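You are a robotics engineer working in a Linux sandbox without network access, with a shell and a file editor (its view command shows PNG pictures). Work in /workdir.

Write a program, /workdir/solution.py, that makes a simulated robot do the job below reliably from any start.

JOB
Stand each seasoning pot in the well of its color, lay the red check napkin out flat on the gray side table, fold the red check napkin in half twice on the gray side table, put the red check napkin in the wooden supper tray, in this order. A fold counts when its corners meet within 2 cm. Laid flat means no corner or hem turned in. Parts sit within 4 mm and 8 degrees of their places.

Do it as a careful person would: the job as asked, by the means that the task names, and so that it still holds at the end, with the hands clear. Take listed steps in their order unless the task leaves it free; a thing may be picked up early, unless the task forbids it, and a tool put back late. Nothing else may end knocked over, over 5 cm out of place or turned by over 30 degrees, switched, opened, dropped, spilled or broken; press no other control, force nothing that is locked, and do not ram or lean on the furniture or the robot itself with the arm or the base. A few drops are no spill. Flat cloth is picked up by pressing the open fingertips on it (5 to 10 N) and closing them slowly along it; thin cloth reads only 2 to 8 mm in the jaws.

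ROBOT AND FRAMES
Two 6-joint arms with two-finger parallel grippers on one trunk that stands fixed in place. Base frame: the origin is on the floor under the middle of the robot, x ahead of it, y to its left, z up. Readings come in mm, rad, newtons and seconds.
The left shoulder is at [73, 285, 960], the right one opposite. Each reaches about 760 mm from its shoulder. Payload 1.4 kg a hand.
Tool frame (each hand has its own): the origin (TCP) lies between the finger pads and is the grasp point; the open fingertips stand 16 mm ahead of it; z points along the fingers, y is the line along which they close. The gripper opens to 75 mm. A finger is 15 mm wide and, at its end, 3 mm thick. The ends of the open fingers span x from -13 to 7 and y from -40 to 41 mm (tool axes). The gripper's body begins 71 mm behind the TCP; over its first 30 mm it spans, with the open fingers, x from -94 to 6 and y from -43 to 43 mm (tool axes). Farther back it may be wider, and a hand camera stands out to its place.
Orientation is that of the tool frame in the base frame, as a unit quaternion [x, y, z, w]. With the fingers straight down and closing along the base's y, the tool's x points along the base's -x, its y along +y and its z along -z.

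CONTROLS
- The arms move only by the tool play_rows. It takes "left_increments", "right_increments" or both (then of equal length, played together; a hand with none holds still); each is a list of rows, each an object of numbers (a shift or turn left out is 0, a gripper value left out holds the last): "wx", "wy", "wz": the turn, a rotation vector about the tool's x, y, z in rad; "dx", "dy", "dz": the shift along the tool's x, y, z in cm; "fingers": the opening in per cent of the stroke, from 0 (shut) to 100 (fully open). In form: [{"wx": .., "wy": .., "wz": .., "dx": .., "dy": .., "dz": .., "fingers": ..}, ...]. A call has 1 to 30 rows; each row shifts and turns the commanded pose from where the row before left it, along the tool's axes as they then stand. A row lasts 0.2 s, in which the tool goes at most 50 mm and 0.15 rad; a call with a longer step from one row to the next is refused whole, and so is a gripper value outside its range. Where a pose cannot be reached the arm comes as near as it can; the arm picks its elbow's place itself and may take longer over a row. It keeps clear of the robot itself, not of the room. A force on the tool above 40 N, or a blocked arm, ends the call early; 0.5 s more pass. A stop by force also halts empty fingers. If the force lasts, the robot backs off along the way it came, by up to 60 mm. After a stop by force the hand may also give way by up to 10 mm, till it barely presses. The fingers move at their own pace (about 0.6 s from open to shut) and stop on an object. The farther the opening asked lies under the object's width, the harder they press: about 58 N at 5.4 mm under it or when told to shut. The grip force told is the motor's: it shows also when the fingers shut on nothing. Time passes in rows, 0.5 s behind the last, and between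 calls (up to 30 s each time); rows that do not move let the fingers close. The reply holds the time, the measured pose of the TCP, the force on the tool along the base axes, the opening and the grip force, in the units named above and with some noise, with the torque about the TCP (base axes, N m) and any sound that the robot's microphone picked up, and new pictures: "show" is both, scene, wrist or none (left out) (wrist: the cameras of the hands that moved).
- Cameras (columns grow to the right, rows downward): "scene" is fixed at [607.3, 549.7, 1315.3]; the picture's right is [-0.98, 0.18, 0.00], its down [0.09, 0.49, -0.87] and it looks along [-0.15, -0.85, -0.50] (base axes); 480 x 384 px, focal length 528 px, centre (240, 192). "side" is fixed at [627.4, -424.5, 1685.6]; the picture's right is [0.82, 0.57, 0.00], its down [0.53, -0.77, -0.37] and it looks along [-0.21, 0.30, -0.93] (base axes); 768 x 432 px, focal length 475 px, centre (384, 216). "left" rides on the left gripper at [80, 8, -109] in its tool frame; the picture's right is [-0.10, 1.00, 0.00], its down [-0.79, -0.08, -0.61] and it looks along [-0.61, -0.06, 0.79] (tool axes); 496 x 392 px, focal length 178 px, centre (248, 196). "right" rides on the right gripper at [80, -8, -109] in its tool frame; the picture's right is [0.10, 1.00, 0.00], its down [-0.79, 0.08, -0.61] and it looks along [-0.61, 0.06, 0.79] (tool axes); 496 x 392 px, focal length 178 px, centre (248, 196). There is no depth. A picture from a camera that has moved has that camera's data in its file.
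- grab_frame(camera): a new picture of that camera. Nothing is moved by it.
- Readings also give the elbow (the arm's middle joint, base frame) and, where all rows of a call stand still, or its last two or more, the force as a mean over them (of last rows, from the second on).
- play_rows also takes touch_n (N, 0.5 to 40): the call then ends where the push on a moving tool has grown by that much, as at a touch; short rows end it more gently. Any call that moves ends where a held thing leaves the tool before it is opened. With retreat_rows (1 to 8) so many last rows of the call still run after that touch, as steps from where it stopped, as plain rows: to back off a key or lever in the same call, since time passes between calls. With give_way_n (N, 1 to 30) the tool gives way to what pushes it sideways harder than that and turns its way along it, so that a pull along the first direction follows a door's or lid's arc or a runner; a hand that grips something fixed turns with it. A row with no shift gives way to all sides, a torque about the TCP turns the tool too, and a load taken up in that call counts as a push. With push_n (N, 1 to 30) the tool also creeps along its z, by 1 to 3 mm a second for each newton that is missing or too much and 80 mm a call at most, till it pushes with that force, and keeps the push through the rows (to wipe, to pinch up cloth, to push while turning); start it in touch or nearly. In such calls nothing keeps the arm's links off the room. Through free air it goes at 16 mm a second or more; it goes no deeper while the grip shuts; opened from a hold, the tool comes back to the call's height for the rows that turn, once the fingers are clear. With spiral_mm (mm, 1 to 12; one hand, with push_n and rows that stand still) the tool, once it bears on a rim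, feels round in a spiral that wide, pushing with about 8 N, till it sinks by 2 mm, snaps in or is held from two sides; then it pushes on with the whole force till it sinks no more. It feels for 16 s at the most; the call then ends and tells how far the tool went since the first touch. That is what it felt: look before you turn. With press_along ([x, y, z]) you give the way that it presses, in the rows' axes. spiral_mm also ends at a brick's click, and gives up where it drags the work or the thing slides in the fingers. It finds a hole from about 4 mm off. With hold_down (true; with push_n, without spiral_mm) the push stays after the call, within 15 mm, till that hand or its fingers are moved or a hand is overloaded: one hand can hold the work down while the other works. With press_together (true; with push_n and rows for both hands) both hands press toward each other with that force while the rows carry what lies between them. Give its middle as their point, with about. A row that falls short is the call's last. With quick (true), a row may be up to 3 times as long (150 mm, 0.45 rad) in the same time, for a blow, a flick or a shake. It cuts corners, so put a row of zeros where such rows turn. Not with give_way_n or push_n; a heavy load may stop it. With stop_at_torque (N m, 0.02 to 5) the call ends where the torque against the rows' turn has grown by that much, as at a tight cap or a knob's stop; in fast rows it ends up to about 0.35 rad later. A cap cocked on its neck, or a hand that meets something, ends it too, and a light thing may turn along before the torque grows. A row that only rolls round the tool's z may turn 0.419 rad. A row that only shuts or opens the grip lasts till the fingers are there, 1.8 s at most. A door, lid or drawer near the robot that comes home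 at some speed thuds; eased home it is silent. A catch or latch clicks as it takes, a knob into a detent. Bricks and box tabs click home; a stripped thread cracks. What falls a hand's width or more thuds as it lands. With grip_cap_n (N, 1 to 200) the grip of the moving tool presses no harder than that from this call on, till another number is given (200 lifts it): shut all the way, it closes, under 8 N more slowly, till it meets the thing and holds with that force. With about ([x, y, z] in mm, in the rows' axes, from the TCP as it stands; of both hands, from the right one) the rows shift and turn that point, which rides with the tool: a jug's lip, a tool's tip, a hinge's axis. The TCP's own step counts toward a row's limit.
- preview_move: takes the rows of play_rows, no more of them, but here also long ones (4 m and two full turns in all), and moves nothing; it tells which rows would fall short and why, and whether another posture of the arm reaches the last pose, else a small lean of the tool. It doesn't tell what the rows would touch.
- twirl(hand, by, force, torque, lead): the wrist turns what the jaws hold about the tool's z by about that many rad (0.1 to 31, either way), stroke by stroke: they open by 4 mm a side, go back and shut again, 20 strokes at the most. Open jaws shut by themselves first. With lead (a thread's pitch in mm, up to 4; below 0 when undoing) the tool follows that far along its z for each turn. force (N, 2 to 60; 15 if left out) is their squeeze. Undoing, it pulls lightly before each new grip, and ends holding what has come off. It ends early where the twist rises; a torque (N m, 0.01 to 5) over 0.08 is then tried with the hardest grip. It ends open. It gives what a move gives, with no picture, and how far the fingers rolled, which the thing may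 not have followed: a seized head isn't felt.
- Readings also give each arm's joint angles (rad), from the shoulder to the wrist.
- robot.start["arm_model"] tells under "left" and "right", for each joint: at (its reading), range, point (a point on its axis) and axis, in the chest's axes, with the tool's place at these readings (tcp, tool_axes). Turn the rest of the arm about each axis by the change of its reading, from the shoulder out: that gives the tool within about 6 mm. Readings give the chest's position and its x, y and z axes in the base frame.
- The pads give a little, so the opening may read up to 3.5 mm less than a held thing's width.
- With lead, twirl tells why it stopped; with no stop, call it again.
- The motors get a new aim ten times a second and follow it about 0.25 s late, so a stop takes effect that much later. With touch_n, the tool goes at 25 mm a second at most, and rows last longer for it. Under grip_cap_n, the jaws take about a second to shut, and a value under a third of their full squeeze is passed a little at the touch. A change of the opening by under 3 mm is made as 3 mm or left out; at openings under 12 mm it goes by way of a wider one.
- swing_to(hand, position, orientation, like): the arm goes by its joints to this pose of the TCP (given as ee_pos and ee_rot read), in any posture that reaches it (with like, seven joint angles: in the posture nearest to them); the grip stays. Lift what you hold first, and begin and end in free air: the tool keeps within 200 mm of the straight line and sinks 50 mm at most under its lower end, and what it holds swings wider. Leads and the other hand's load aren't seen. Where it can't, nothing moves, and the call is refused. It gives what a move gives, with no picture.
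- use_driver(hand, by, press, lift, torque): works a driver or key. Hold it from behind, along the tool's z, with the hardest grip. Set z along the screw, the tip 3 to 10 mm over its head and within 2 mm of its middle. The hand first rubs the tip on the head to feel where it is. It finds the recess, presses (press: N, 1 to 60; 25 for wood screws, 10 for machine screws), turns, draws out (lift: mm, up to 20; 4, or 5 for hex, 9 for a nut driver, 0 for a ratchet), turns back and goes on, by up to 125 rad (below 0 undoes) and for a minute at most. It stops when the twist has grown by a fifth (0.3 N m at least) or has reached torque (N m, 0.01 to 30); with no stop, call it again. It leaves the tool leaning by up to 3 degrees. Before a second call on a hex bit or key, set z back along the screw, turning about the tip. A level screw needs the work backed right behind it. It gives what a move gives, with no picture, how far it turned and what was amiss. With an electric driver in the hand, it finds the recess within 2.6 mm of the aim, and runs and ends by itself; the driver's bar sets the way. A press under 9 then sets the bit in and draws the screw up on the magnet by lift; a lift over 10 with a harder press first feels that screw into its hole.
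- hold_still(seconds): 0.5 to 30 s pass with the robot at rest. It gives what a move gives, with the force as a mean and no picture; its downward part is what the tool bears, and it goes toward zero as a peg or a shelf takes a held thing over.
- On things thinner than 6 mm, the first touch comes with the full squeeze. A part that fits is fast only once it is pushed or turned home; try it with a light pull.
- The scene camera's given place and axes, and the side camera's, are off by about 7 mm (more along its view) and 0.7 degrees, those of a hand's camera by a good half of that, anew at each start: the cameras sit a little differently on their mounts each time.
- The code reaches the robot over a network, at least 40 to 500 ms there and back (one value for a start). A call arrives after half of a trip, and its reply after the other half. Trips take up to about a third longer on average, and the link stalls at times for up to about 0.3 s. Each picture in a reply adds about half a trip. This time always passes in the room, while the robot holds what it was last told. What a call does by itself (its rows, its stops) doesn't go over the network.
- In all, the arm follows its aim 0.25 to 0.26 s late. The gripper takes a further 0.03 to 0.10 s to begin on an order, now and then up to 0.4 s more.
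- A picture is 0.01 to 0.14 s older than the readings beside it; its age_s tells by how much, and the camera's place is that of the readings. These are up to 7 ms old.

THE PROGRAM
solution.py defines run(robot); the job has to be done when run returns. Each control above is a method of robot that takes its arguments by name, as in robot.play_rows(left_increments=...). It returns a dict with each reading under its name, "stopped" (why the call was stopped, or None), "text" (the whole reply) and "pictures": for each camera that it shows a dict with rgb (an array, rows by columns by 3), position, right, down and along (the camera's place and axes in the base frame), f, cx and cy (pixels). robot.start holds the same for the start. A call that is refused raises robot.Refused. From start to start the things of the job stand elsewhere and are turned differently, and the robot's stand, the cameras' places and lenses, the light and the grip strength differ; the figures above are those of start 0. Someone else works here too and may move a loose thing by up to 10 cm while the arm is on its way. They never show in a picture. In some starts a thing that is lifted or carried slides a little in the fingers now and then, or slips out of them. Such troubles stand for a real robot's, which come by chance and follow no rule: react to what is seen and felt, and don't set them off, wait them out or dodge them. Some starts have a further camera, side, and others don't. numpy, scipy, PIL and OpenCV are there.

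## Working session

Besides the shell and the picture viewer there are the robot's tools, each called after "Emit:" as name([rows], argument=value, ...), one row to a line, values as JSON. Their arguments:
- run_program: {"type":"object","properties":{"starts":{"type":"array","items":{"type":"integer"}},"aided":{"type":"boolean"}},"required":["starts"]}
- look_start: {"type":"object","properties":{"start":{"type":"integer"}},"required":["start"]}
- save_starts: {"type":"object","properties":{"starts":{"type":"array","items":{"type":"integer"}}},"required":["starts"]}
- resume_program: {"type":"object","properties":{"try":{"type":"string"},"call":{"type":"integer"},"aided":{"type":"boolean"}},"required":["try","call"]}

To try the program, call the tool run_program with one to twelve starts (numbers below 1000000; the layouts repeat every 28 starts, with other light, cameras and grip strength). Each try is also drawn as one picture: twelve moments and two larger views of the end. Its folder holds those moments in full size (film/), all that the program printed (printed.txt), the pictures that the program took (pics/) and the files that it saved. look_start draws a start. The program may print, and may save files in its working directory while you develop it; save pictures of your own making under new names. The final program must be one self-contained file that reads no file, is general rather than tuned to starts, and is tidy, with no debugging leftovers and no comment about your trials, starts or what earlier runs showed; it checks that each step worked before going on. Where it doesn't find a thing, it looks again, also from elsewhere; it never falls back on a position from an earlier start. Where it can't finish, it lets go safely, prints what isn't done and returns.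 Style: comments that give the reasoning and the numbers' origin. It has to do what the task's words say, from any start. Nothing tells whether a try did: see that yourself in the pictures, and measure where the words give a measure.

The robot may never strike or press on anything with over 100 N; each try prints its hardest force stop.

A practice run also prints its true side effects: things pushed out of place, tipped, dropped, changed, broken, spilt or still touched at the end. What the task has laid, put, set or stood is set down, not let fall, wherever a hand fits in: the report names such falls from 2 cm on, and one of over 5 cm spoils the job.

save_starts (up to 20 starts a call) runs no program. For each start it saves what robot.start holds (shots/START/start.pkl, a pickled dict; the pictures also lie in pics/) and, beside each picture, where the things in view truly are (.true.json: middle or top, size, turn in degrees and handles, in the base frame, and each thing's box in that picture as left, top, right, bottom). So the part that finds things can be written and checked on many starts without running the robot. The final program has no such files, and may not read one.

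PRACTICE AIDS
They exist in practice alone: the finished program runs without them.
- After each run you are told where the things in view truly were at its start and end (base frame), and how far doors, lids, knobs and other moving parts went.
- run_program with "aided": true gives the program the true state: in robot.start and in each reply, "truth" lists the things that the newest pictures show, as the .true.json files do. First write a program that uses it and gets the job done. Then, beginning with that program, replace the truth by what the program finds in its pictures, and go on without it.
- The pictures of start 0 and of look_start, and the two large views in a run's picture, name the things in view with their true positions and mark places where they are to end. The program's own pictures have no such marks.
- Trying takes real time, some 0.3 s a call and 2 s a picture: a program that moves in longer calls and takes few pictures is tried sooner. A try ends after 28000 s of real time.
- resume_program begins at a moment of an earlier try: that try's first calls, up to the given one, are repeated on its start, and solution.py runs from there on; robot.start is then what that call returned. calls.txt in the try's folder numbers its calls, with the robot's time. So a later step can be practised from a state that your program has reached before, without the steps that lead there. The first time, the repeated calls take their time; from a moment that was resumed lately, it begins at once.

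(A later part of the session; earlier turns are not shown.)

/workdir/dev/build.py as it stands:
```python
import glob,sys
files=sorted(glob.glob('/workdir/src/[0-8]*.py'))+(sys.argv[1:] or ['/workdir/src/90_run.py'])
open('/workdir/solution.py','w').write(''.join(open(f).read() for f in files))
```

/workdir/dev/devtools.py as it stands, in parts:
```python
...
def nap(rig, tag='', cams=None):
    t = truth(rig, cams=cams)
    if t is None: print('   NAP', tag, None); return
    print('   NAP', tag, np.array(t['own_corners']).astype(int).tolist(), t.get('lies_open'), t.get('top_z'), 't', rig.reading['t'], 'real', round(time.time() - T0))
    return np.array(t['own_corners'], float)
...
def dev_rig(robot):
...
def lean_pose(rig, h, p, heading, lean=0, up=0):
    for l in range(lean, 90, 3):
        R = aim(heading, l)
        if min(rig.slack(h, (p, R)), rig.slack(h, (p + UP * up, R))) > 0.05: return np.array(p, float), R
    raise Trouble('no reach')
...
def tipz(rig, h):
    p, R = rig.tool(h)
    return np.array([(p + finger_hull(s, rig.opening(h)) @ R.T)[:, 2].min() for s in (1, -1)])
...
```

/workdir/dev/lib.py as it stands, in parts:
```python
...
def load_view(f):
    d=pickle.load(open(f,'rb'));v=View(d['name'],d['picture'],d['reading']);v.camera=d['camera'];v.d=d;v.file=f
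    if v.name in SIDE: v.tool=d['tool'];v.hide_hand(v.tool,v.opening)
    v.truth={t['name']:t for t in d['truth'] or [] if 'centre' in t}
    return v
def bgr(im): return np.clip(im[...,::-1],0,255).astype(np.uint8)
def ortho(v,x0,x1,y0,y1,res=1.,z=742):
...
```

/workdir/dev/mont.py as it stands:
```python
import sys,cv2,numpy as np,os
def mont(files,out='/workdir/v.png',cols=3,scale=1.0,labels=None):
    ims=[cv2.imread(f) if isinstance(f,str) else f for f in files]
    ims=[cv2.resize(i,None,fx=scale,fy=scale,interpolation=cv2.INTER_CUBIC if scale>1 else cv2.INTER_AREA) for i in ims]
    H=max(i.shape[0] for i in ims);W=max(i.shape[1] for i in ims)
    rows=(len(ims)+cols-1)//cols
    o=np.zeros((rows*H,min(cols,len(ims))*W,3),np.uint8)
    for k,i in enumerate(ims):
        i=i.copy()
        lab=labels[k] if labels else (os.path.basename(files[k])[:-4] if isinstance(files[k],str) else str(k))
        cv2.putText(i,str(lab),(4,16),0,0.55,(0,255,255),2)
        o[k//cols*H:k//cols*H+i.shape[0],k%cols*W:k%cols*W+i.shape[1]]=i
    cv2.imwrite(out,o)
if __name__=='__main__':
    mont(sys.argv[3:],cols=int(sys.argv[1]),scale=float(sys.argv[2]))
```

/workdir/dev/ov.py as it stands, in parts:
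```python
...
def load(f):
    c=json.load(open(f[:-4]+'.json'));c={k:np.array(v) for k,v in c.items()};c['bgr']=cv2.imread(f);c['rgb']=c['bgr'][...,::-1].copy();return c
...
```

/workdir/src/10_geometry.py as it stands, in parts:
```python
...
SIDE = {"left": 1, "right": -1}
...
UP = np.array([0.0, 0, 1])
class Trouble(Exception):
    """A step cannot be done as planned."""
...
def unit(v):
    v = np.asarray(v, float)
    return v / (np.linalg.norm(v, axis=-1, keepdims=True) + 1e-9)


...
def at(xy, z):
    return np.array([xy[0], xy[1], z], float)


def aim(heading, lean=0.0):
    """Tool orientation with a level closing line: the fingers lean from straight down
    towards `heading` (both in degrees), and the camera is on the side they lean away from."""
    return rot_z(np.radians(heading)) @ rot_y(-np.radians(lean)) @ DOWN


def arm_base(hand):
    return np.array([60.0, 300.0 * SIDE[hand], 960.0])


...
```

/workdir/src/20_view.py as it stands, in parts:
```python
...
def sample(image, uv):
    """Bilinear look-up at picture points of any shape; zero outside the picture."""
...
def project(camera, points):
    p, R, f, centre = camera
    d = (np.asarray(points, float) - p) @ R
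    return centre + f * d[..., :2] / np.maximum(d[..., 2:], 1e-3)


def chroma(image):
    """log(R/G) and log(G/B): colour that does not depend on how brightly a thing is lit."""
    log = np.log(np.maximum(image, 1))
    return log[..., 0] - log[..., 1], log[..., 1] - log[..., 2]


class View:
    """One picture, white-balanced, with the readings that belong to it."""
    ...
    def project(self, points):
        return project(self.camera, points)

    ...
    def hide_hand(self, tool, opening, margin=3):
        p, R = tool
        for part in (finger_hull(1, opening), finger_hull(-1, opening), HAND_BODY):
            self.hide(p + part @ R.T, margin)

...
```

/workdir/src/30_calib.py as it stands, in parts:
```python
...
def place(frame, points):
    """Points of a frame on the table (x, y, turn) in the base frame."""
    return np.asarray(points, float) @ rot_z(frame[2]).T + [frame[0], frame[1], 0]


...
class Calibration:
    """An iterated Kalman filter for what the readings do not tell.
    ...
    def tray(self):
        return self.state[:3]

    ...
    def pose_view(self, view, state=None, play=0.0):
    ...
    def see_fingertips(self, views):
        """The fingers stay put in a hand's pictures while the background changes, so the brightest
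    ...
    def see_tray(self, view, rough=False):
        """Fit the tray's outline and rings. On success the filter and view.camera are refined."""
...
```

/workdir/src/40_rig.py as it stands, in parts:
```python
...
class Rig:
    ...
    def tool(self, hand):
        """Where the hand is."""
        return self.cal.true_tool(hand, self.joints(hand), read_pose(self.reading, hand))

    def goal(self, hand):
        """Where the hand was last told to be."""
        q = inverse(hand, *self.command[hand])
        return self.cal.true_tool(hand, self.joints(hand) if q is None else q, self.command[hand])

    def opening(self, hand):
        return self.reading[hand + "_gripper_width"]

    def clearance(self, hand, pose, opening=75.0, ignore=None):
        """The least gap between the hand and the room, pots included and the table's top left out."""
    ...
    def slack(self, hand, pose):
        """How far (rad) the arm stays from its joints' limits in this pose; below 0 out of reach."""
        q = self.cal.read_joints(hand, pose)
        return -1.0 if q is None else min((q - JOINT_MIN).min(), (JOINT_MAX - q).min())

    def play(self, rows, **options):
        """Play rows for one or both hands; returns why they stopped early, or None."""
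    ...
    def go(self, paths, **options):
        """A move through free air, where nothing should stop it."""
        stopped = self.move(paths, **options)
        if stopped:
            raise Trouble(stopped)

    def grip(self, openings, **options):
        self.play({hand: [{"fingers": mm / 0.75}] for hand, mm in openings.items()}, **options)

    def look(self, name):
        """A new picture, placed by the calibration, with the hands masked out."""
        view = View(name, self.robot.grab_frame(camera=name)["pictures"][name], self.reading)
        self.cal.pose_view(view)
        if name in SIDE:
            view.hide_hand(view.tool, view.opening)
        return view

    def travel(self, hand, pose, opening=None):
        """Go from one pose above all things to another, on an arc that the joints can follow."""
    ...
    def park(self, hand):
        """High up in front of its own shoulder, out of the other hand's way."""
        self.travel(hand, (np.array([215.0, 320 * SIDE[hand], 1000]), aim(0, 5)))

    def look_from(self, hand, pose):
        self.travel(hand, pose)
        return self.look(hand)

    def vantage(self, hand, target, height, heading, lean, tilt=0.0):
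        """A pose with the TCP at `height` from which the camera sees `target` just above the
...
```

Emit:
resume_program(try="006_start2", call=23, aided=true)

```text
start 2: the program ran to its end; ended at 78 s after 29 calls; force stops 0; side effects: check napkin is still touched; picture: runs/010_start2/film.png
truly, at the start (base frame, mm): white seasoning pot middle [329.0, -428.0, 768.0], turned -112.0 degrees; black seasoning pot middle [310.0, -197.0, 768.0], turned -134.0 degrees; red seasoning pot middle [338.0, -493.0, 768.0], turned 104.0 degrees; green seasoning pot middle [311.0, -328.0, 768.0], turned 124.0 degrees; red check napkin middle [563.0, -46.0, 759.0], its own corners [[503.0, -40.0, 743.0], [545.0, -116.0, 741.0], [611.0, -105.0, 741.0], [561.0, 63.0, 741.0]], 21% lying open; gray side table top [485.0, 65.0, 740.0], turned -90.0 degrees; wooden supper tray top [557.0, -380.0, 745.0], turned -90.0 degrees; wooden supper tray middle [530.0, -380.0, 752.0], turned -90.0 degrees; piston ring middle [420.0, 170.0, 744.0], turned -90.0 degrees; roll of ground lamb middle [510.0, 167.0, 777.0], turned -90.0 degrees; small ceramic coaster middle [510.0, 167.0, 743.0], turned 0.0 degrees; piston middle [425.0, 255.0, 757.0], turned -90.0 degrees; hand wheel middle [347.0, 285.0, 747.0], turned -90.0 degrees; stuffer barrel middle [510.0, 249.0, 782.0], turned -90.0 degrees
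truly, at the end (base frame, mm): white seasoning pot middle [329.0, -428.0, 768.0], turned -112.0 degrees; black seasoning pot middle [310.0, -197.0, 768.0], turned -134.0 degrees; red seasoning pot middle [338.0, -493.0, 768.0], turned 104.0 degrees; green seasoning pot middle [311.0, -328.0, 768.0], turned 124.0 degrees; red check napkin middle [489.0, -35.0, 1010.0], its own corners [[453.0, -59.0, 826.0], [474.0, -84.0, 939.0], [457.0, -63.0, 1164.0], [544.0, -68.0, 955.0]], 10% lying open; gray side table top [485.0, 65.0, 740.0], turned -90.0 degrees; wooden supper tray top [557.0, -380.0, 745.0], turned -90.0 degrees; hand wheel middle [347.0, 285.0, 747.0], turned -90.0 degrees; piston ring middle [420.0, 170.0, 744.0], turned -90.0 degrees; piston middle [425.0, 255.0, 757.0], turned -90.0 degrees; stuffer barrel middle [510.0, 249.0, 782.0], turned -90.0 degrees; roll of ground lamb middle [510.0, 167.0, 777.0], turned -90.0 degrees; stuffing nozzle middle [350.0, 382.0, 750.0], turned 0.0 degrees; small ceramic coaster middle [510.0, 167.0, 743.0], turned 0.0 degrees; stuffer base middle [473.0, 385.0, 820.0], turned -90.0 degrees; spindle holder middle [355.0, 490.0, 755.0], turned -90.0 degrees
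   NAP  [[503, -40, 743], [545, -116, 741], [611, -105, 741], [561, 63, 741]] 0.21 790.0 t 36.3 real 4
lean 40.00000000000001
   near right [613.6 -84.2 767.3] F [1.2, 0.9, 0.8] w 45.1 None
   press right [614.6 -80.8 761.4] F [-2.9, -2.1, 6.1] w 45.1 None
   tip z [744.7 744.8] 
   shut right [616.9 -76.6 760.9] F [-0.1, 0.3, 8.2] w 2.2 None
   NAP  [[516, -42, 749], [549, -114, 741], [614, -84, 752], [562, 58, 741]] 0.2 787.0 t 60.8 real 52
    right [596.4 -71.6 787.5] F [-4.6, -0.9, -0.4] w 2.2 None
   NAP 800 [[505, -41, 746], [549, -114, 741], [594, -82, 778], [563, 57, 741]] 0.19 792.0 t 62.9 real 62
    right [542.6 -63.6 880.2] F [-6.3, -2.9, -0.2] w 2.2 None
   NAP 880 [[505, -42, 745], [549, -114, 741], [540, -74, 872], [570, 86, 741]] 0.21 878.0 t 65.6 real 71
    right [479.4 -62.9 980.3] F [3.8, 2.0, 0.9] w 2.2 None
   NAP 980 [[499, -39, 741], [542, -124, 748], [473, -69, 970], [502, -16, 756]] 0.17 978.0 t 68.3 real 80
    right [ 460.3  -63.1 1078.8] F [-0.7, -0.1, -2.4] w 2.2 None
   NAP 1080 [[438, -54, 741], [476, -78, 829], [456, -67, 1067], [551, -65, 847]] 0.11 1077.0 t 71.0 real 88
    right [ 460.4  -62.3 1177.9] F [0.8, 1.3, 0.8] w 2.2 None
   NAP 1180 [[447, -55, 826], [467, -83, 939], [457, -63, 1164], [540, -75, 955]] 0.1 1181.0 t 73.5 real 94
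```

```bash
cd /workdir; ls runs/010_start2/pics | grep png | tr '\n' ' '; python3 dev/mont.py 3 1.2 $(ls runs/010_start2/pics/*right.png | tail -2) $(ls runs/010_start2/pics/*scene.png | tail -3) runs/010_start2/pics/*left.png
```

```text
032_side.png 033_side.png 035_right.png 041_right.png 045_side.png 046_right.png 048_side.png 049_scene.png 051_side.png 052_scene.png 054_side.png 055_scene.png 057_side.png 058_scene.png 060_side.png 061_scene.png 063_left.png 
```

View /workdir/v.png

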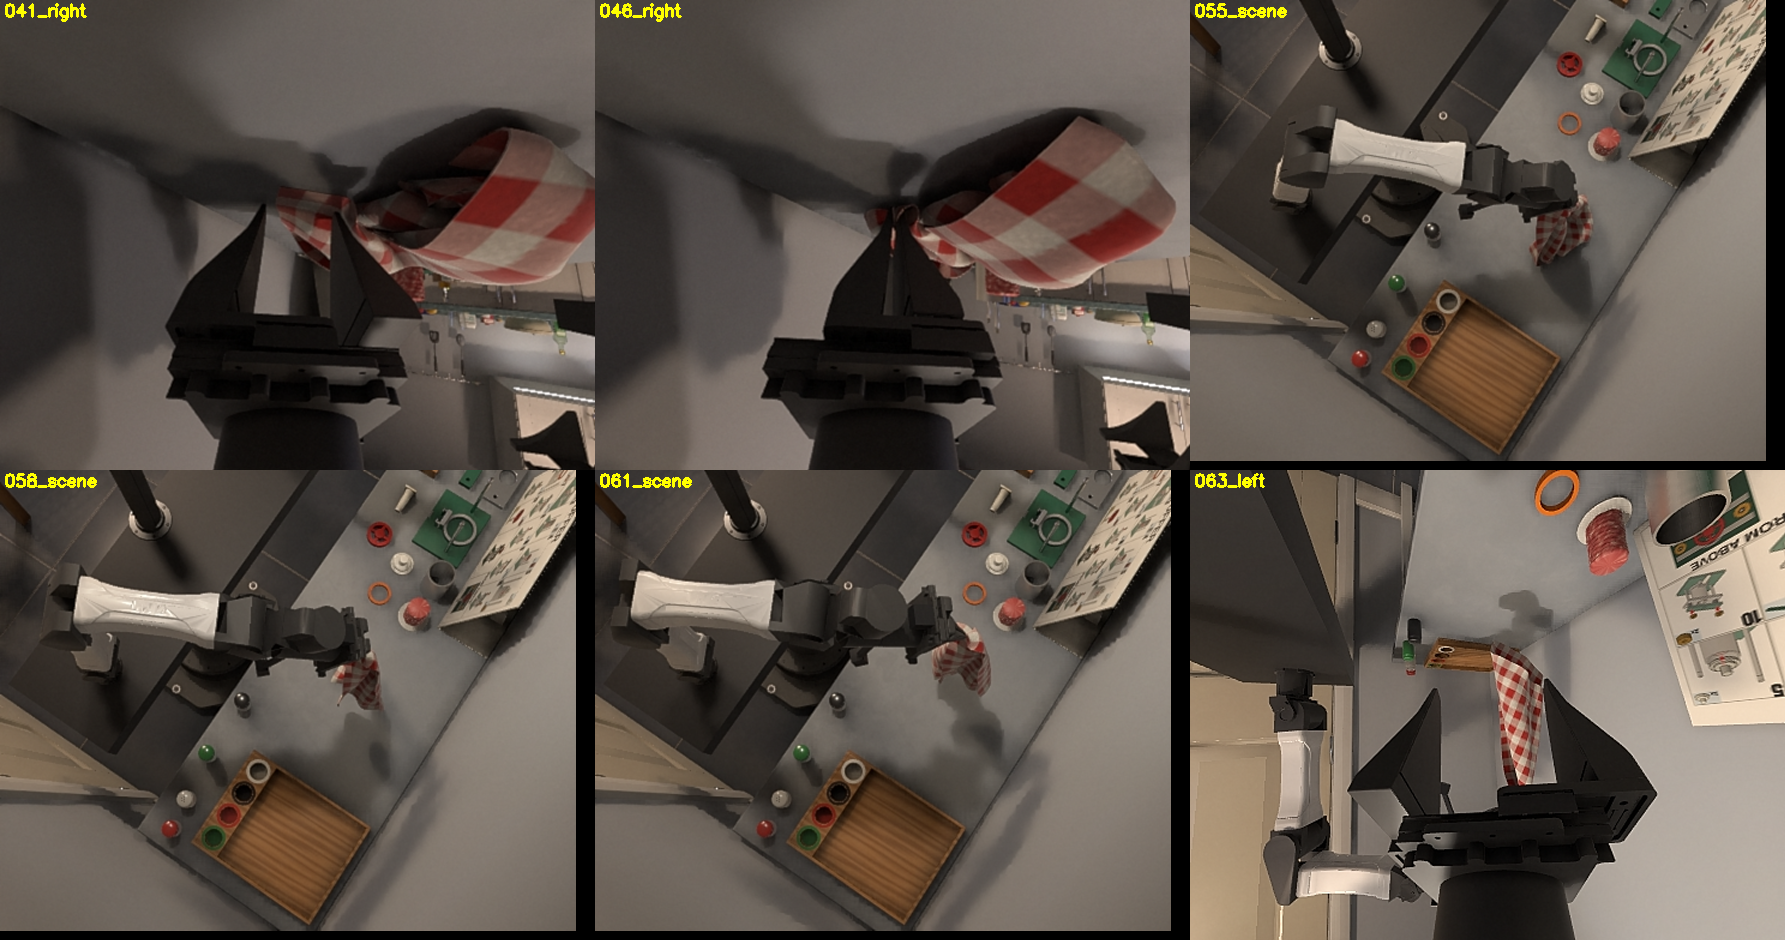

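```bash
cd /workdir; cat > dev/t8.py <<'EOF'
from lib import *
fs=sorted(glob.glob(sys.argv[1]+'/views/*.pkl'));sel=[int(a) for a in sys.argv[3].split(',')];box=eval(sys.argv[2])
V=[load_view(fs[i]) for i in sel]
mont([ortho(v,*box) for v in V],cols=min(3,len(V)),labels=[v.file[-14:-4] for v in V])
EOF
ls runs/010_start2/views; python3 dev/t8.py runs/010_start2 440,680,-170,120,0.5 0,1
```

```text
001_side.pkl
002_right.pkl
003_right.pkl
004_right.pkl
005_scene.pkl
006_scene.pkl
007_scene.pkl
008_scene.pkl
009_scene.pkl
010_left.pkl
```

View /workdir/v.png

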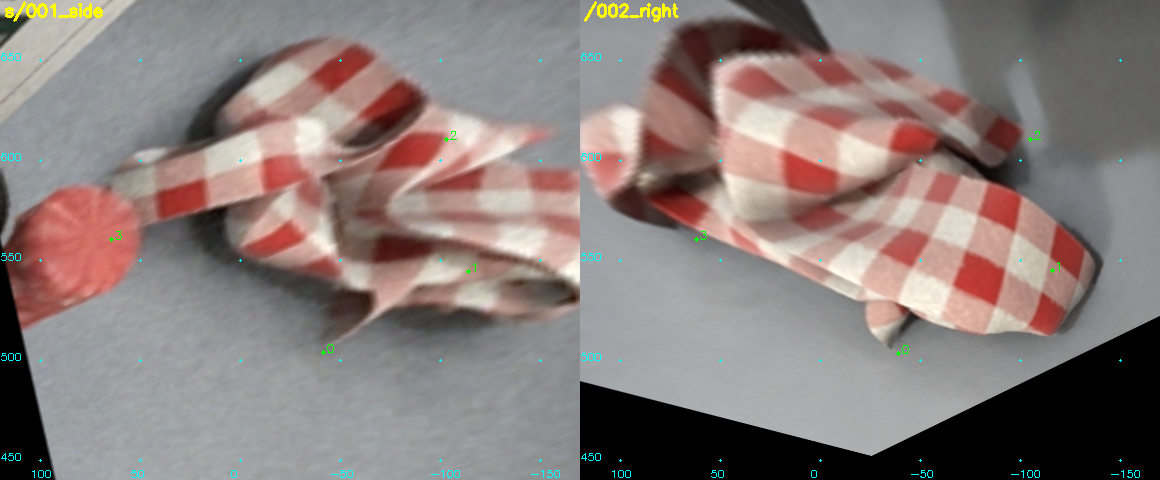

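```bash
cd /workdir; tail -8 runs/010_start2/calls.txt; cat > dev/e2.py <<'EOF'
def top(rig, tag=''):
    nap(rig, tag, cams=['scene', 'side']); rig.look('scene')
def run(robot):
    rig = dev_rig(robot)
    L = lambda p, hd, l: lean_pose(rig, 'right', np.array(p, float), hd, l)
    rig.park('left')
    rig.go({'right': [L([590, -30, 1090], 20, 50)]}, step=20); top(rig)
    rig.go({'right': [L([560, -30, 1000], 20, 45), L([480, -30, 880], 10, 45), L([400, -30, 810], 0, 45), L([300, -30, 780], 0, 40)]}, step=15); top(rig)
    rig.look_from('left', rig.vantage('left', np.array([470, -30, 740.]), 960, -60, 15))
    rig.park('left')
    # again, the other way up
    rig.go({'right': [L([380, -30, 900], 0, 45), L([470, -30, 1130], 20, 60)]}, step=20)
    rig.go({'right': [L([330, -30, 1090], 20, 50)]}, step=20); top(rig)
    rig.go({'right': [L([360, -30, 1000], 20, 40), L([440, -30, 880], 20, 20), L([530, -30, 810], 20, 20), L([620, -30, 780], 20, 20)]}, step=15); top(rig)
    rig.look_from('left', rig.vantage('left', np.array([430, -30, 740.]), 960, -60, 15))
EOF
python3 dev/build.py dev/devtools.py dev/e2.py
```

```text
45 71.0 s play_rows
46 71.3 s grab_frame
47 71.6 s grab_frame
48 73.5 s play_rows
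49 73.8 s grab_frame
50 74.2 s grab_frame
51 77.4 s play_rows
52 77.7 s grab_frame
```

Emit:
resume_program(try="010_start2", call=48, aided=true)

```text
start 2: the program ran to its end; ended at 113 s after 21 calls; force stops 0; side effects: check napkin is still touched; picture: runs/011_start2/film.png
truly, at the start (base frame, mm): white seasoning pot middle [329.0, -428.0, 768.0], turned -112.0 degrees; black seasoning pot middle [310.0, -197.0, 768.0], turned -134.0 degrees; red seasoning pot middle [338.0, -493.0, 768.0], turned 104.0 degrees; green seasoning pot middle [311.0, -328.0, 768.0], turned 124.0 degrees; red check napkin middle [563.0, -46.0, 759.0], its own corners [[503.0, -40.0, 743.0], [545.0, -116.0, 741.0], [611.0, -105.0, 741.0], [561.0, 63.0, 741.0]], 21% lying open; gray side table top [485.0, 65.0, 740.0], turned -90.0 degrees; wooden supper tray top [557.0, -380.0, 745.0], turned -90.0 degrees; wooden supper tray middle [530.0, -380.0, 752.0], turned -90.0 degrees; piston ring middle [420.0, 170.0, 744.0], turned -90.0 degrees; roll of ground lamb middle [510.0, 167.0, 777.0], turned -90.0 degrees; small ceramic coaster middle [510.0, 167.0, 743.0], turned 0.0 degrees; piston middle [425.0, 255.0, 757.0], turned -90.0 degrees; hand wheel middle [347.0, 285.0, 747.0], turned -90.0 degrees; stuffer barrel middle [510.0, 249.0, 782.0], turned -90.0 degrees
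truly, at the end (base frame, mm): white seasoning pot middle [329.0, -428.0, 768.0], turned -112.0 degrees; black seasoning pot middle [310.0, -197.0, 768.0], turned -134.0 degrees; red seasoning pot middle [338.0, -493.0, 768.0], turned 104.0 degrees; green seasoning pot middle [311.0, -328.0, 768.0], turned 124.0 degrees; red check napkin middle [499.0, -1.0, 754.0], its own corners [[320.0, 2.0, 741.0], [436.0, -74.0, 743.0], [610.0, -33.0, 773.0], [516.0, -68.0, 741.0]], 34% lying open; gray side table top [485.0, 65.0, 740.0], turned -90.0 degrees; wooden supper tray top [557.0, -380.0, 745.0], turned -90.0 degrees; roll of ground lamb middle [510.0, 167.0, 777.0], turned -90.0 degrees; small ceramic coaster middle [510.0, 167.0, 743.0], turned 0.0 degrees; piston ring middle [420.0, 170.0, 744.0], turned -90.0 degrees; piston middle [425.0, 255.0, 757.0], turned -90.0 degrees; stuffer barrel middle [510.0, 249.0, 782.0], turned -90.0 degrees; hand wheel middle [347.0, 285.0, 747.0], turned -90.0 degrees; wooden supper tray middle [530.0, -380.0, 752.0], turned -90.0 degrees; stuffing nozzle middle [350.0, 382.0, 750.0], turned 0.0 degrees; stuffer base middle [473.0, 385.0, 820.0], turned -90.0 degrees
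   NAP  [[584, -36, 740], [594, -60, 846], [585, -31, 1081], [662, -60, 860]] 0.1 1092.0 t 77.1 real 88
   NAP  [[574, -28, 742], [557, -69, 741], [312, -32, 779], [570, -81, 741]] 0.37 787.0 t 85.8 real 109
   NAP  [[329, -13, 741], [350, -61, 833], [324, -31, 1077], [390, -53, 848]] 0.1 1087.0 t 100.5 real 156
   NAP  [[320, 2, 741], [435, -73, 743], [610, -33, 773], [516, -68, 741]] 0.34 789.0 t 109.1 real 183
```

```bash
cd /workdir; ls runs/011_start2/views; python3 dev/t8.py runs/011_start2 270,690,-200,160,0.8 1,2,4,5
```

```text
001_scene.pkl
002_scene.pkl
003_left.pkl
004_scene.pkl
005_scene.pkl
006_left.pkl
```

View /workdir/v.png

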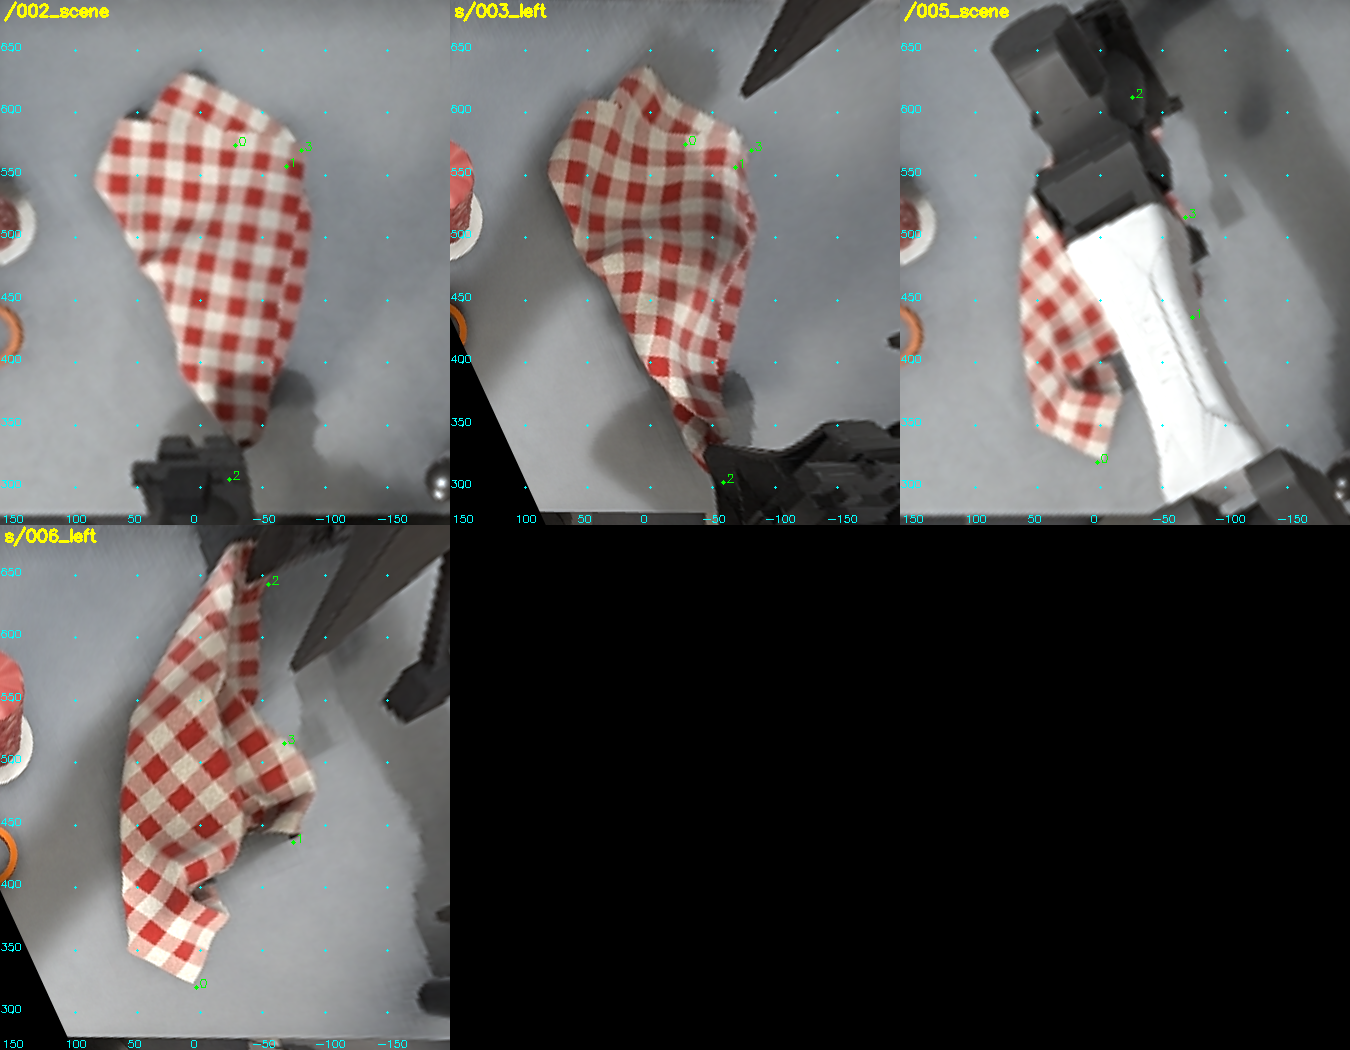

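```bash
cd /workdir; cat > dev/cloth0.py <<'EOF'


# ---- cloth experiments
TIP = np.array([6.0, 0, 16])
def tip(rig, h):
    p, R = rig.tool(h); return p + R @ TIP
def tip_pose(rig, h, point, heading, lean=10, up=0):
    for l in range(lean, 90, 3):
        R = aim(heading, l); p = np.asarray(point, float) - R @ TIP
        if min(rig.slack(h, (p, R)), rig.slack(h, (p + UP * up, R))) > 0.05: return p, R
    raise Trouble(f'no reach {h} {point} {heading}')
def radial(h, p):
    d = np.asarray(p, float)[:2] - arm_base(h)[:2]; return np.degrees(np.arctan2(d[1], d[0]))
def wrap(a): return (a + 180) % 360 - 180
def pinch_plan(rig, h, point, axis, tol=25):
    best = None
    for d in np.linspace(-tol, tol, 5):
        for hd in (axis + d, axis + d + 180):
            hd = wrap(hd)
            for l in range(0, 48, 4):
                R = aim(hd, l); p = point - R @ TIP
                if min(rig.slack(h, (p, R)), rig.slack(h, (p + UP * 60, R))) > 0.08 and rig.clearance(h, (p, R), 50) > 10:
                    c = abs(d) + 0.5 * abs(l - 15) + 0.15 * abs(wrap(hd - radial(h, point)))
                    if best is None or c < best[0]: best = c, hd, l
    if best is None: raise Trouble('no pinch pose')
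    return best[1:]
def press_close(rig, hands, opening, force=6, n=3):
    for h in hands:
        down = (-rig.tool(h)[1][2]).tolist()
        rig.play({h: [{}] * 5 + [{'fingers': f} for f in np.linspace(opening / .75, 0, n + 1)[1:]]}, push_n=force, press_along=down)
        print('   pinched', h, tip(rig, h), tipz(rig, h), 'w', rig.opening(h), 't', rig.reading['t'])
def pinch2(rig, h, point, axis, tol=25, opening=45, force=6, look=False, n=3):
    point = at(point, 743)
    hd, l = pinch_plan(rig, h, point, axis, tol); print('   pinch', h, point, round(axis), 'heading', round(hd), 'lean', l)
    R = aim(hd, l); p = point - R @ TIP
    rig.travel(h, tip_pose(rig, h, at(point - R[:, 2] * 40, 850), hd, l), opening=opening)
    rig.go({h: [(p + UP * 60, R)]})
    rig.go({h: [(p + UP * 6, R)]}, step=15)
    if look: rig.look(h)
    press_close(rig, [h], opening, force, n)
    if look: rig.look(h)
    rig.go({h: [(rig.goal(h)[0] + UP * 25, R)]}, step=10)
    return rig.opening(h)
def red_mask(view, box, res=2., z=742):
    X, Y = np.meshgrid(np.arange(box[0], box[1], res), np.arange(box[2], box[3], res), indexing='ij')
    uv = view.project(np.stack([X, Y, 0 * X + z], -1)); u, v = chroma(sample(view.image, uv))
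    m = ((u > .22) & (v < .25) & (sample(view.free, uv) > .9)).astype(np.uint8)
    m = cv2.morphologyEx(m, cv2.MORPH_CLOSE, cv2.getStructuringElement(cv2.MORPH_ELLIPSE, (11, 11)))
    return np.stack([X, Y], -1)[m > 0]
def bisector(view, c):
    P = red_mask(view, (c[0] - 45, c[0] + 45, c[1] - 45, c[1] + 45), z=745) - c[:2]
    d = P[np.linalg.norm(P, axis=1) < 40].mean(0); return np.degrees(np.arctan2(d[1], d[0]))
def dirn(a): return np.array([np.cos(np.radians(a)), np.sin(np.radians(a)), 0])
def both(rig, pts, heads=(-35, 35), lean=20, **kw):
    """pts: list of (x, y, z, gap) for the fingertips"""
    rig.go({h: [tip_pose(rig, h, [x, y + SIDE[h] * g / 2, z], hd, lean) for x, y, z, g in pts] for h, hd in zip(('left', 'right'), heads)}, **kw)
def gap(rig): return np.linalg.norm(tip(rig, 'left') - tip(rig, 'right'))
def stretch(rig, x, y, z, g, gmax=390):
    while g < gmax:
        g += 15; both(rig, [(x, y, z, g)], step=10)
        print('    g', g, round(gap(rig), 1), rig.reading['left_ft_force'], rig.reading['right_ft_force'], rig.opening('left'), rig.opening('right'))
        if g - gap(rig) > 12: break
    return gap(rig)
def top(rig, tag=''):
    c = nap(rig, tag, cams=['scene', 'side', 'left', 'right']); [rig.look(n) for n in rig.fixed]; return c
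EOF
cat > dev/e3.py <<'EOF'
def run(robot):
    rig = dev_rig(robot); tx, ty = rig.cal.tray[:2]
    c = nap(rig)
    for h, i in (('right', 2), ('left', 3)):
        v = rig.look_from(h, rig.vantage(h, c[i], 880, radial(h, c[i]), 0))
        a = bisector(v, c[i])
        pinch2(rig, h, c[i] + dirn(a) * 26, a, look=True); nap(rig, h)
    y = ty + 310
    both(rig, [(tx + 20, y, 900, 190), (tx + 30, y, 1030, 190)], step=20); top(rig)
    g = stretch(rig, tx + 30, y, 1030, 190) - 5; top(rig)
    both(rig, [(tx + 90, y, 1020, g), (tx - 20, y, 950, g), (tx - 170, y, 780, g), (tx - 200, y, 750, g)], step=15); top(rig)
    rig.grip({'left': 40, 'right': 40})
    rig.go({h: [(rig.goal(h)[0] + [-20, 0, 100], rig.goal(h)[1])] for h in SIDE}, step=20)
    rig.park('left'); c = top(rig)
    rig.look_from('right', rig.vantage('right', c.mean(0), 980, 25, 0)); rig.park('right'); top(rig)
EOF
python3 dev/build.py dev/devtools.py dev/cloth0.py dev/e3.py
```

```text
(no output)
```

Emit:
resume_program(try="006_start15", call=23, aided=true)

```text
start 15: the program crashed; ended at 52 s after 13 calls; force stops 0; side effects: check napkin is still touched; picture: runs/012_start15/film.png
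truly, at the start (base frame, mm): white seasoning pot middle [343.0, -460.0, 768.0], turned -176.0 degrees; black seasoning pot middle [310.0, -336.0, 768.0], turned -3.0 degrees; red seasoning pot middle [344.0, -266.0, 768.0], turned 137.0 degrees; green seasoning pot middle [346.0, -399.0, 768.0], turned -94.0 degrees; red check napkin middle [526.0, -92.0, 758.0], its own corners [[478.0, -123.0, 742.0], [544.0, -177.0, 741.0], [585.0, -135.0, 741.0], [518.0, 40.0, 741.0]], 23% lying open; gray side table top [485.0, 15.0, 740.0], turned -90.0 degrees; wooden supper tray top [557.0, -430.0, 745.0], turned -90.0 degrees; piston ring middle [420.0, 120.0, 744.0], turned -90.0 degrees; roll of ground lamb middle [510.0, 117.0, 777.0], turned -90.0 degrees; hand wheel middle [347.0, 235.0, 747.0], turned -90.0 degrees; piston middle [425.0, 205.0, 757.0], turned -90.0 degrees; small ceramic coaster middle [510.0, 117.0, 743.0], turned 0.0 degrees; wooden supper tray middle [530.0, -430.0, 752.0], turned -90.0 degrees; stuffer barrel middle [510.0, 199.0, 782.0], turned -90.0 degrees; stuffing nozzle middle [350.0, 332.0, 750.0], turned 0.0 degrees; stuffer base middle [473.0, 335.0, 820.0], turned -90.0 degrees
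truly, at the end (base frame, mm): white seasoning pot middle [343.0, -460.0, 768.0], turned -176.0 degrees; black seasoning pot middle [310.0, -336.0, 768.0], turned -3.0 degrees; red seasoning pot middle [344.0, -266.0, 768.0], turned 137.0 degrees; green seasoning pot middle [346.0, -399.0, 768.0], turned -94.0 degrees; red check napkin middle [526.0, -93.0, 756.0], its own corners [[476.0, -125.0, 741.0], [544.0, -176.0, 741.0], [595.0, -133.0, 752.0], [518.0, 40.0, 741.0]], 23% lying open; gray side table top [485.0, 15.0, 740.0], turned -90.0 degrees; wooden supper tray top [557.0, -430.0, 745.0], turned -90.0 degrees; roll of ground lamb middle [510.0, 117.0, 777.0], turned -90.0 degrees; piston ring middle [420.0, 120.0, 744.0], turned -90.0 degrees; small ceramic coaster middle [510.0, 117.0, 743.0], turned 0.0 degrees; stuffer barrel middle [510.0, 199.0, 782.0], turned -90.0 degrees; piston middle [425.0, 205.0, 757.0], turned -90.0 degrees; hand wheel middle [347.0, 235.0, 747.0], turned -90.0 degrees; stuffer base middle [473.0, 335.0, 820.0], turned -90.0 degrees; leaflet middle [629.0, 335.0, 887.0], turned -90.0 degrees; wooden supper tray middle [530.0, -430.0, 752.0], turned -90.0 degrees
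   NAP  [[478, -123, 742], [544, -177, 741], [585, -135, 741], [518, 40, 741]] 0.23 790.0 t 35.1 real 25
   pinch right [ 564.9 -118.5  743. ] 141 heading -39 lean 28
   pinched right [ 572.7 -111.7  744.6] [744.1 744. ] w 1.7 t 46.9
   NAP right [[476, -125, 741], [544, -176, 741], [595, -133, 752], [518, 40, 741]] 0.23 796.0 t 48.5 real 53
Traceback (most recent call last):
  File "solution.py", line 762, in run
    pinch2(rig, h, c[i] + dirn(a) * 26, a, look=True); nap(rig, h)
    ~~~~~~^^^^^^^^^^^^^^^^^^^^^^^^^^^^^^^^^^^^^^^^^^^
  File "solution.py", line 724, in pinch2
    hd, l = pinch_plan(rig, h, point, axis, tol); print('   pinch', h, point, round(axis), 'heading', round(hd), 'lean', l)
            ~~~~~~~~~~^^^^^^^^^^^^^^^^^^^^^^^^^^
  File "solution.py", line 715, in pinch_plan
    if best is None: raise Trouble('no pinch pose')
                     ^^^^^^^^^^^^^^^^^^^^^^^^^^^^^^
<run_path>.Trouble: no pinch pose
```

```bash
cd /workdir; python3 dev/mont.py 3 1.25 $(ls runs/006_start9/pics/*right.png | tail -5) $(ls runs/006_start9/pics/*left.png | tail -1)
```

```text
(no output)
```

View /workdir/v.png

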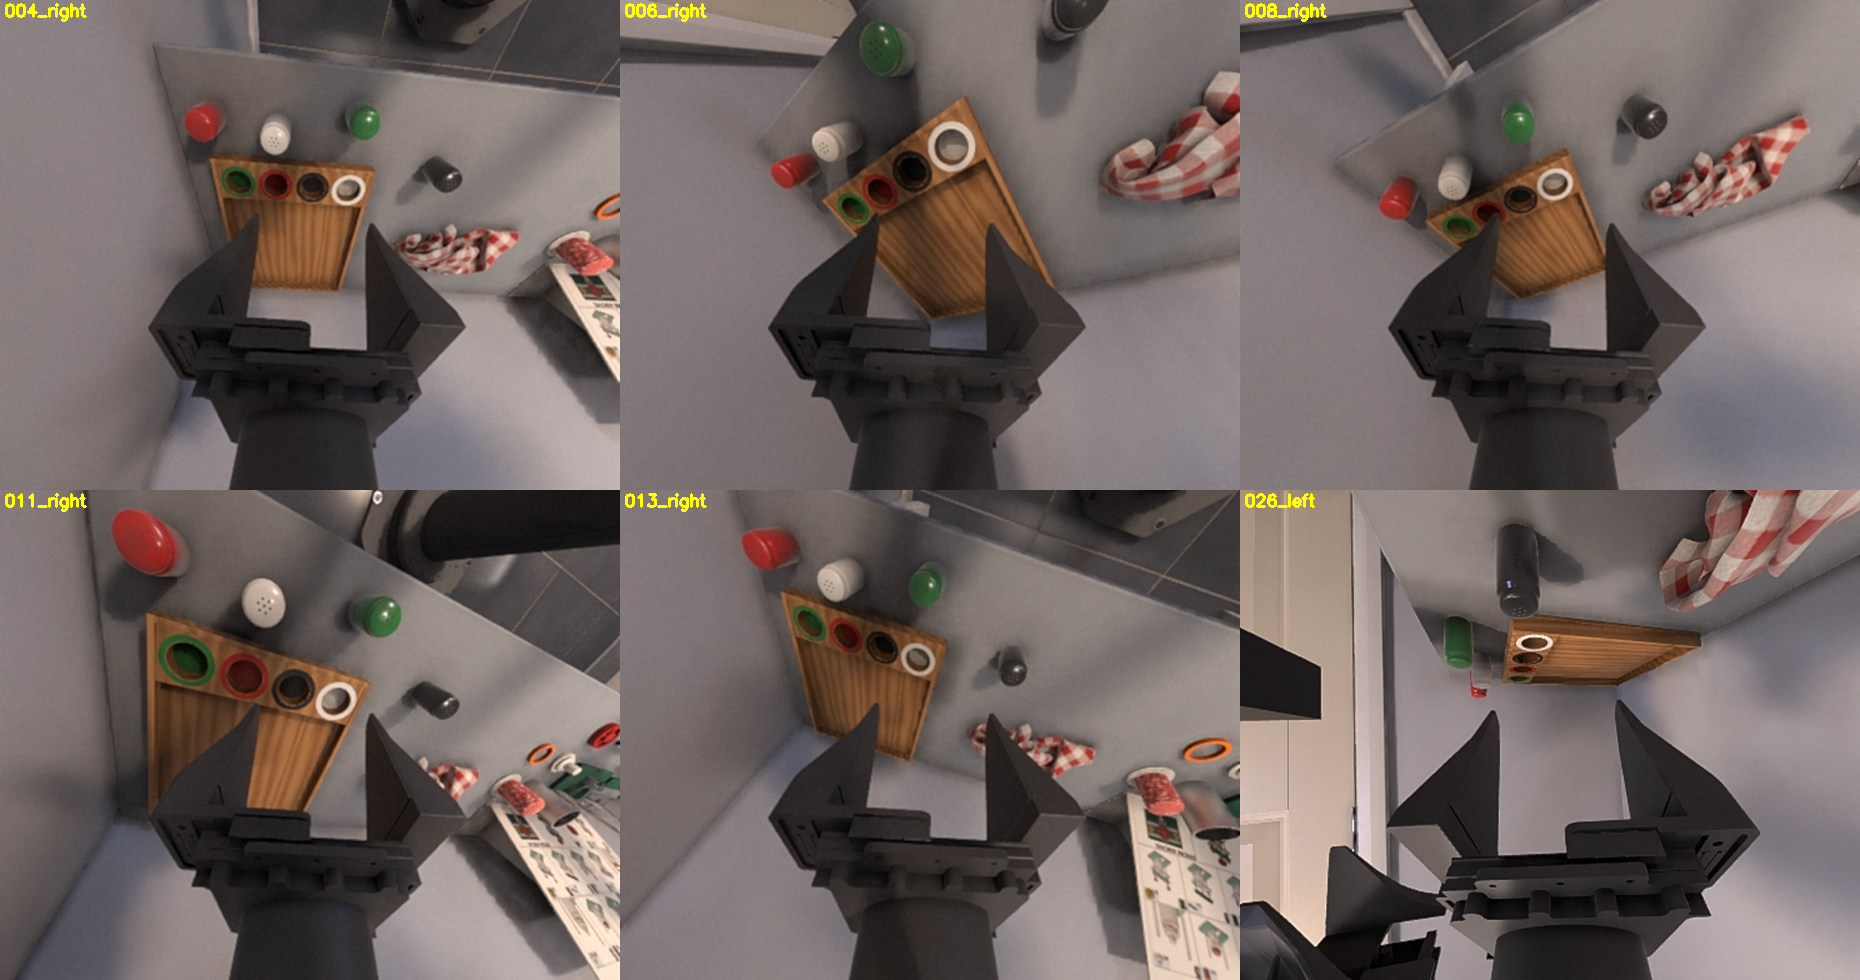

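```bash
cd /workdir; cat > dev/t9.py <<'EOF'
from lib import *
st=9
s=pickle.load(open(f'/workdir/shots/{st}/start.pkl','rb'));D=pickle.load(open(f'/workdir/runs/005_start{st}/cal.pkl','rb'))
C=Calibration(np.r_[D['tray'],0.],list(s['pictures']));h='right'
W=[View(h,e['pic'],{h+'_joint angles':e['q'],h+'_ee_pos':e['p'],h+'_ee_rot':e['rot'],h+'_gripper_width':75}) for e in D['log'] if e['h']==h]
C.see_fingertips(W[:6]);n=0
for v in W+W:
    C.pose_view(v);v.hide_hand(v.tool,75);n+=C.see_tray(v,n<2)
ims=[]
for v in [W[i] for i in (0,2,3,5,7,9)]:
    im=cv2.resize(bgr((v.image-40)*2),None,fx=1.3,fy=1.3).copy()
    for (x,y),col in (((160,-155),(0,255,0)),((175,-170),(0,255,255))):
        for P in ([[x,y,z] for z in range(740,900,10)],[[xx,y,740] for xx in range(-250,160,25)]):
            for p in v.project(place(C.tray,P)): cv2.circle(im,tuple((p*1.3).astype(int)),1,col,-1)
    ims.append(im)
mont(ims,cols=3)
EOF
python3 dev/t9.py
```

```text
(no output)
```

View /workdir/v.png

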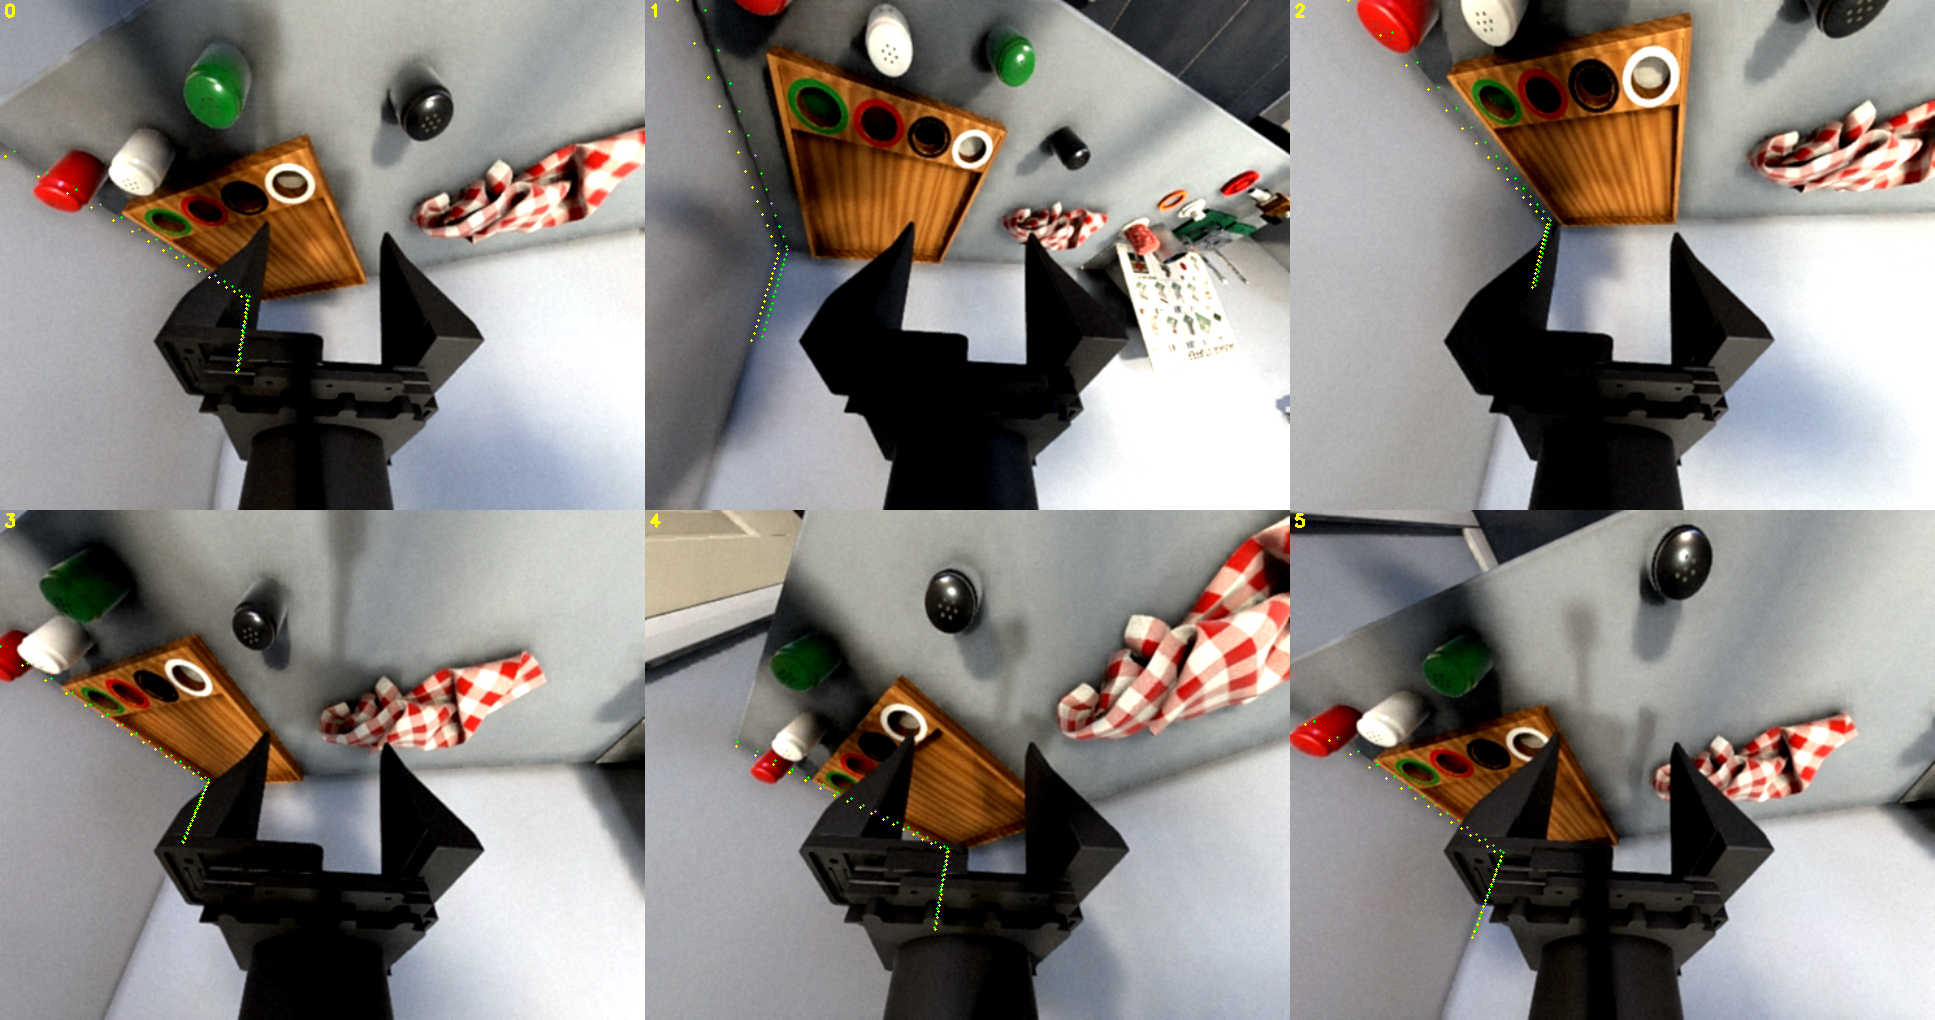

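```bash
cd /workdir; cat >> dev/t9.py <<'EOF'
A=[];b=[]
for i,pts in ((0,[(218,470),(212,505)]),(2,[(85,400),(62,480)]),(3,[(202,450),(188,505)]),(5,[(150,400),(107,505)]),(9,[(180,430),(155,505)])):
    p,R,f,c=W[i].camera
    for uv in pts:
        ray=R@np.r_[(np.array(uv)/1.3-c)/f,1];n=unit([-ray[1],ray[0]]);A.append(n);b.append(n@(p[:2]-C.tray[:2]))
x=np.linalg.lstsq(A,b,rcond=None)[0];print(x,np.array(A)@x-b)
EOF
python3 dev/t9.py
```

```text
[ 165.54 -171.4 ] [ 1.01  1.61  1.06 -0.87 -0.2   1.1   2.88  0.37 -2.09 -4.79]
```

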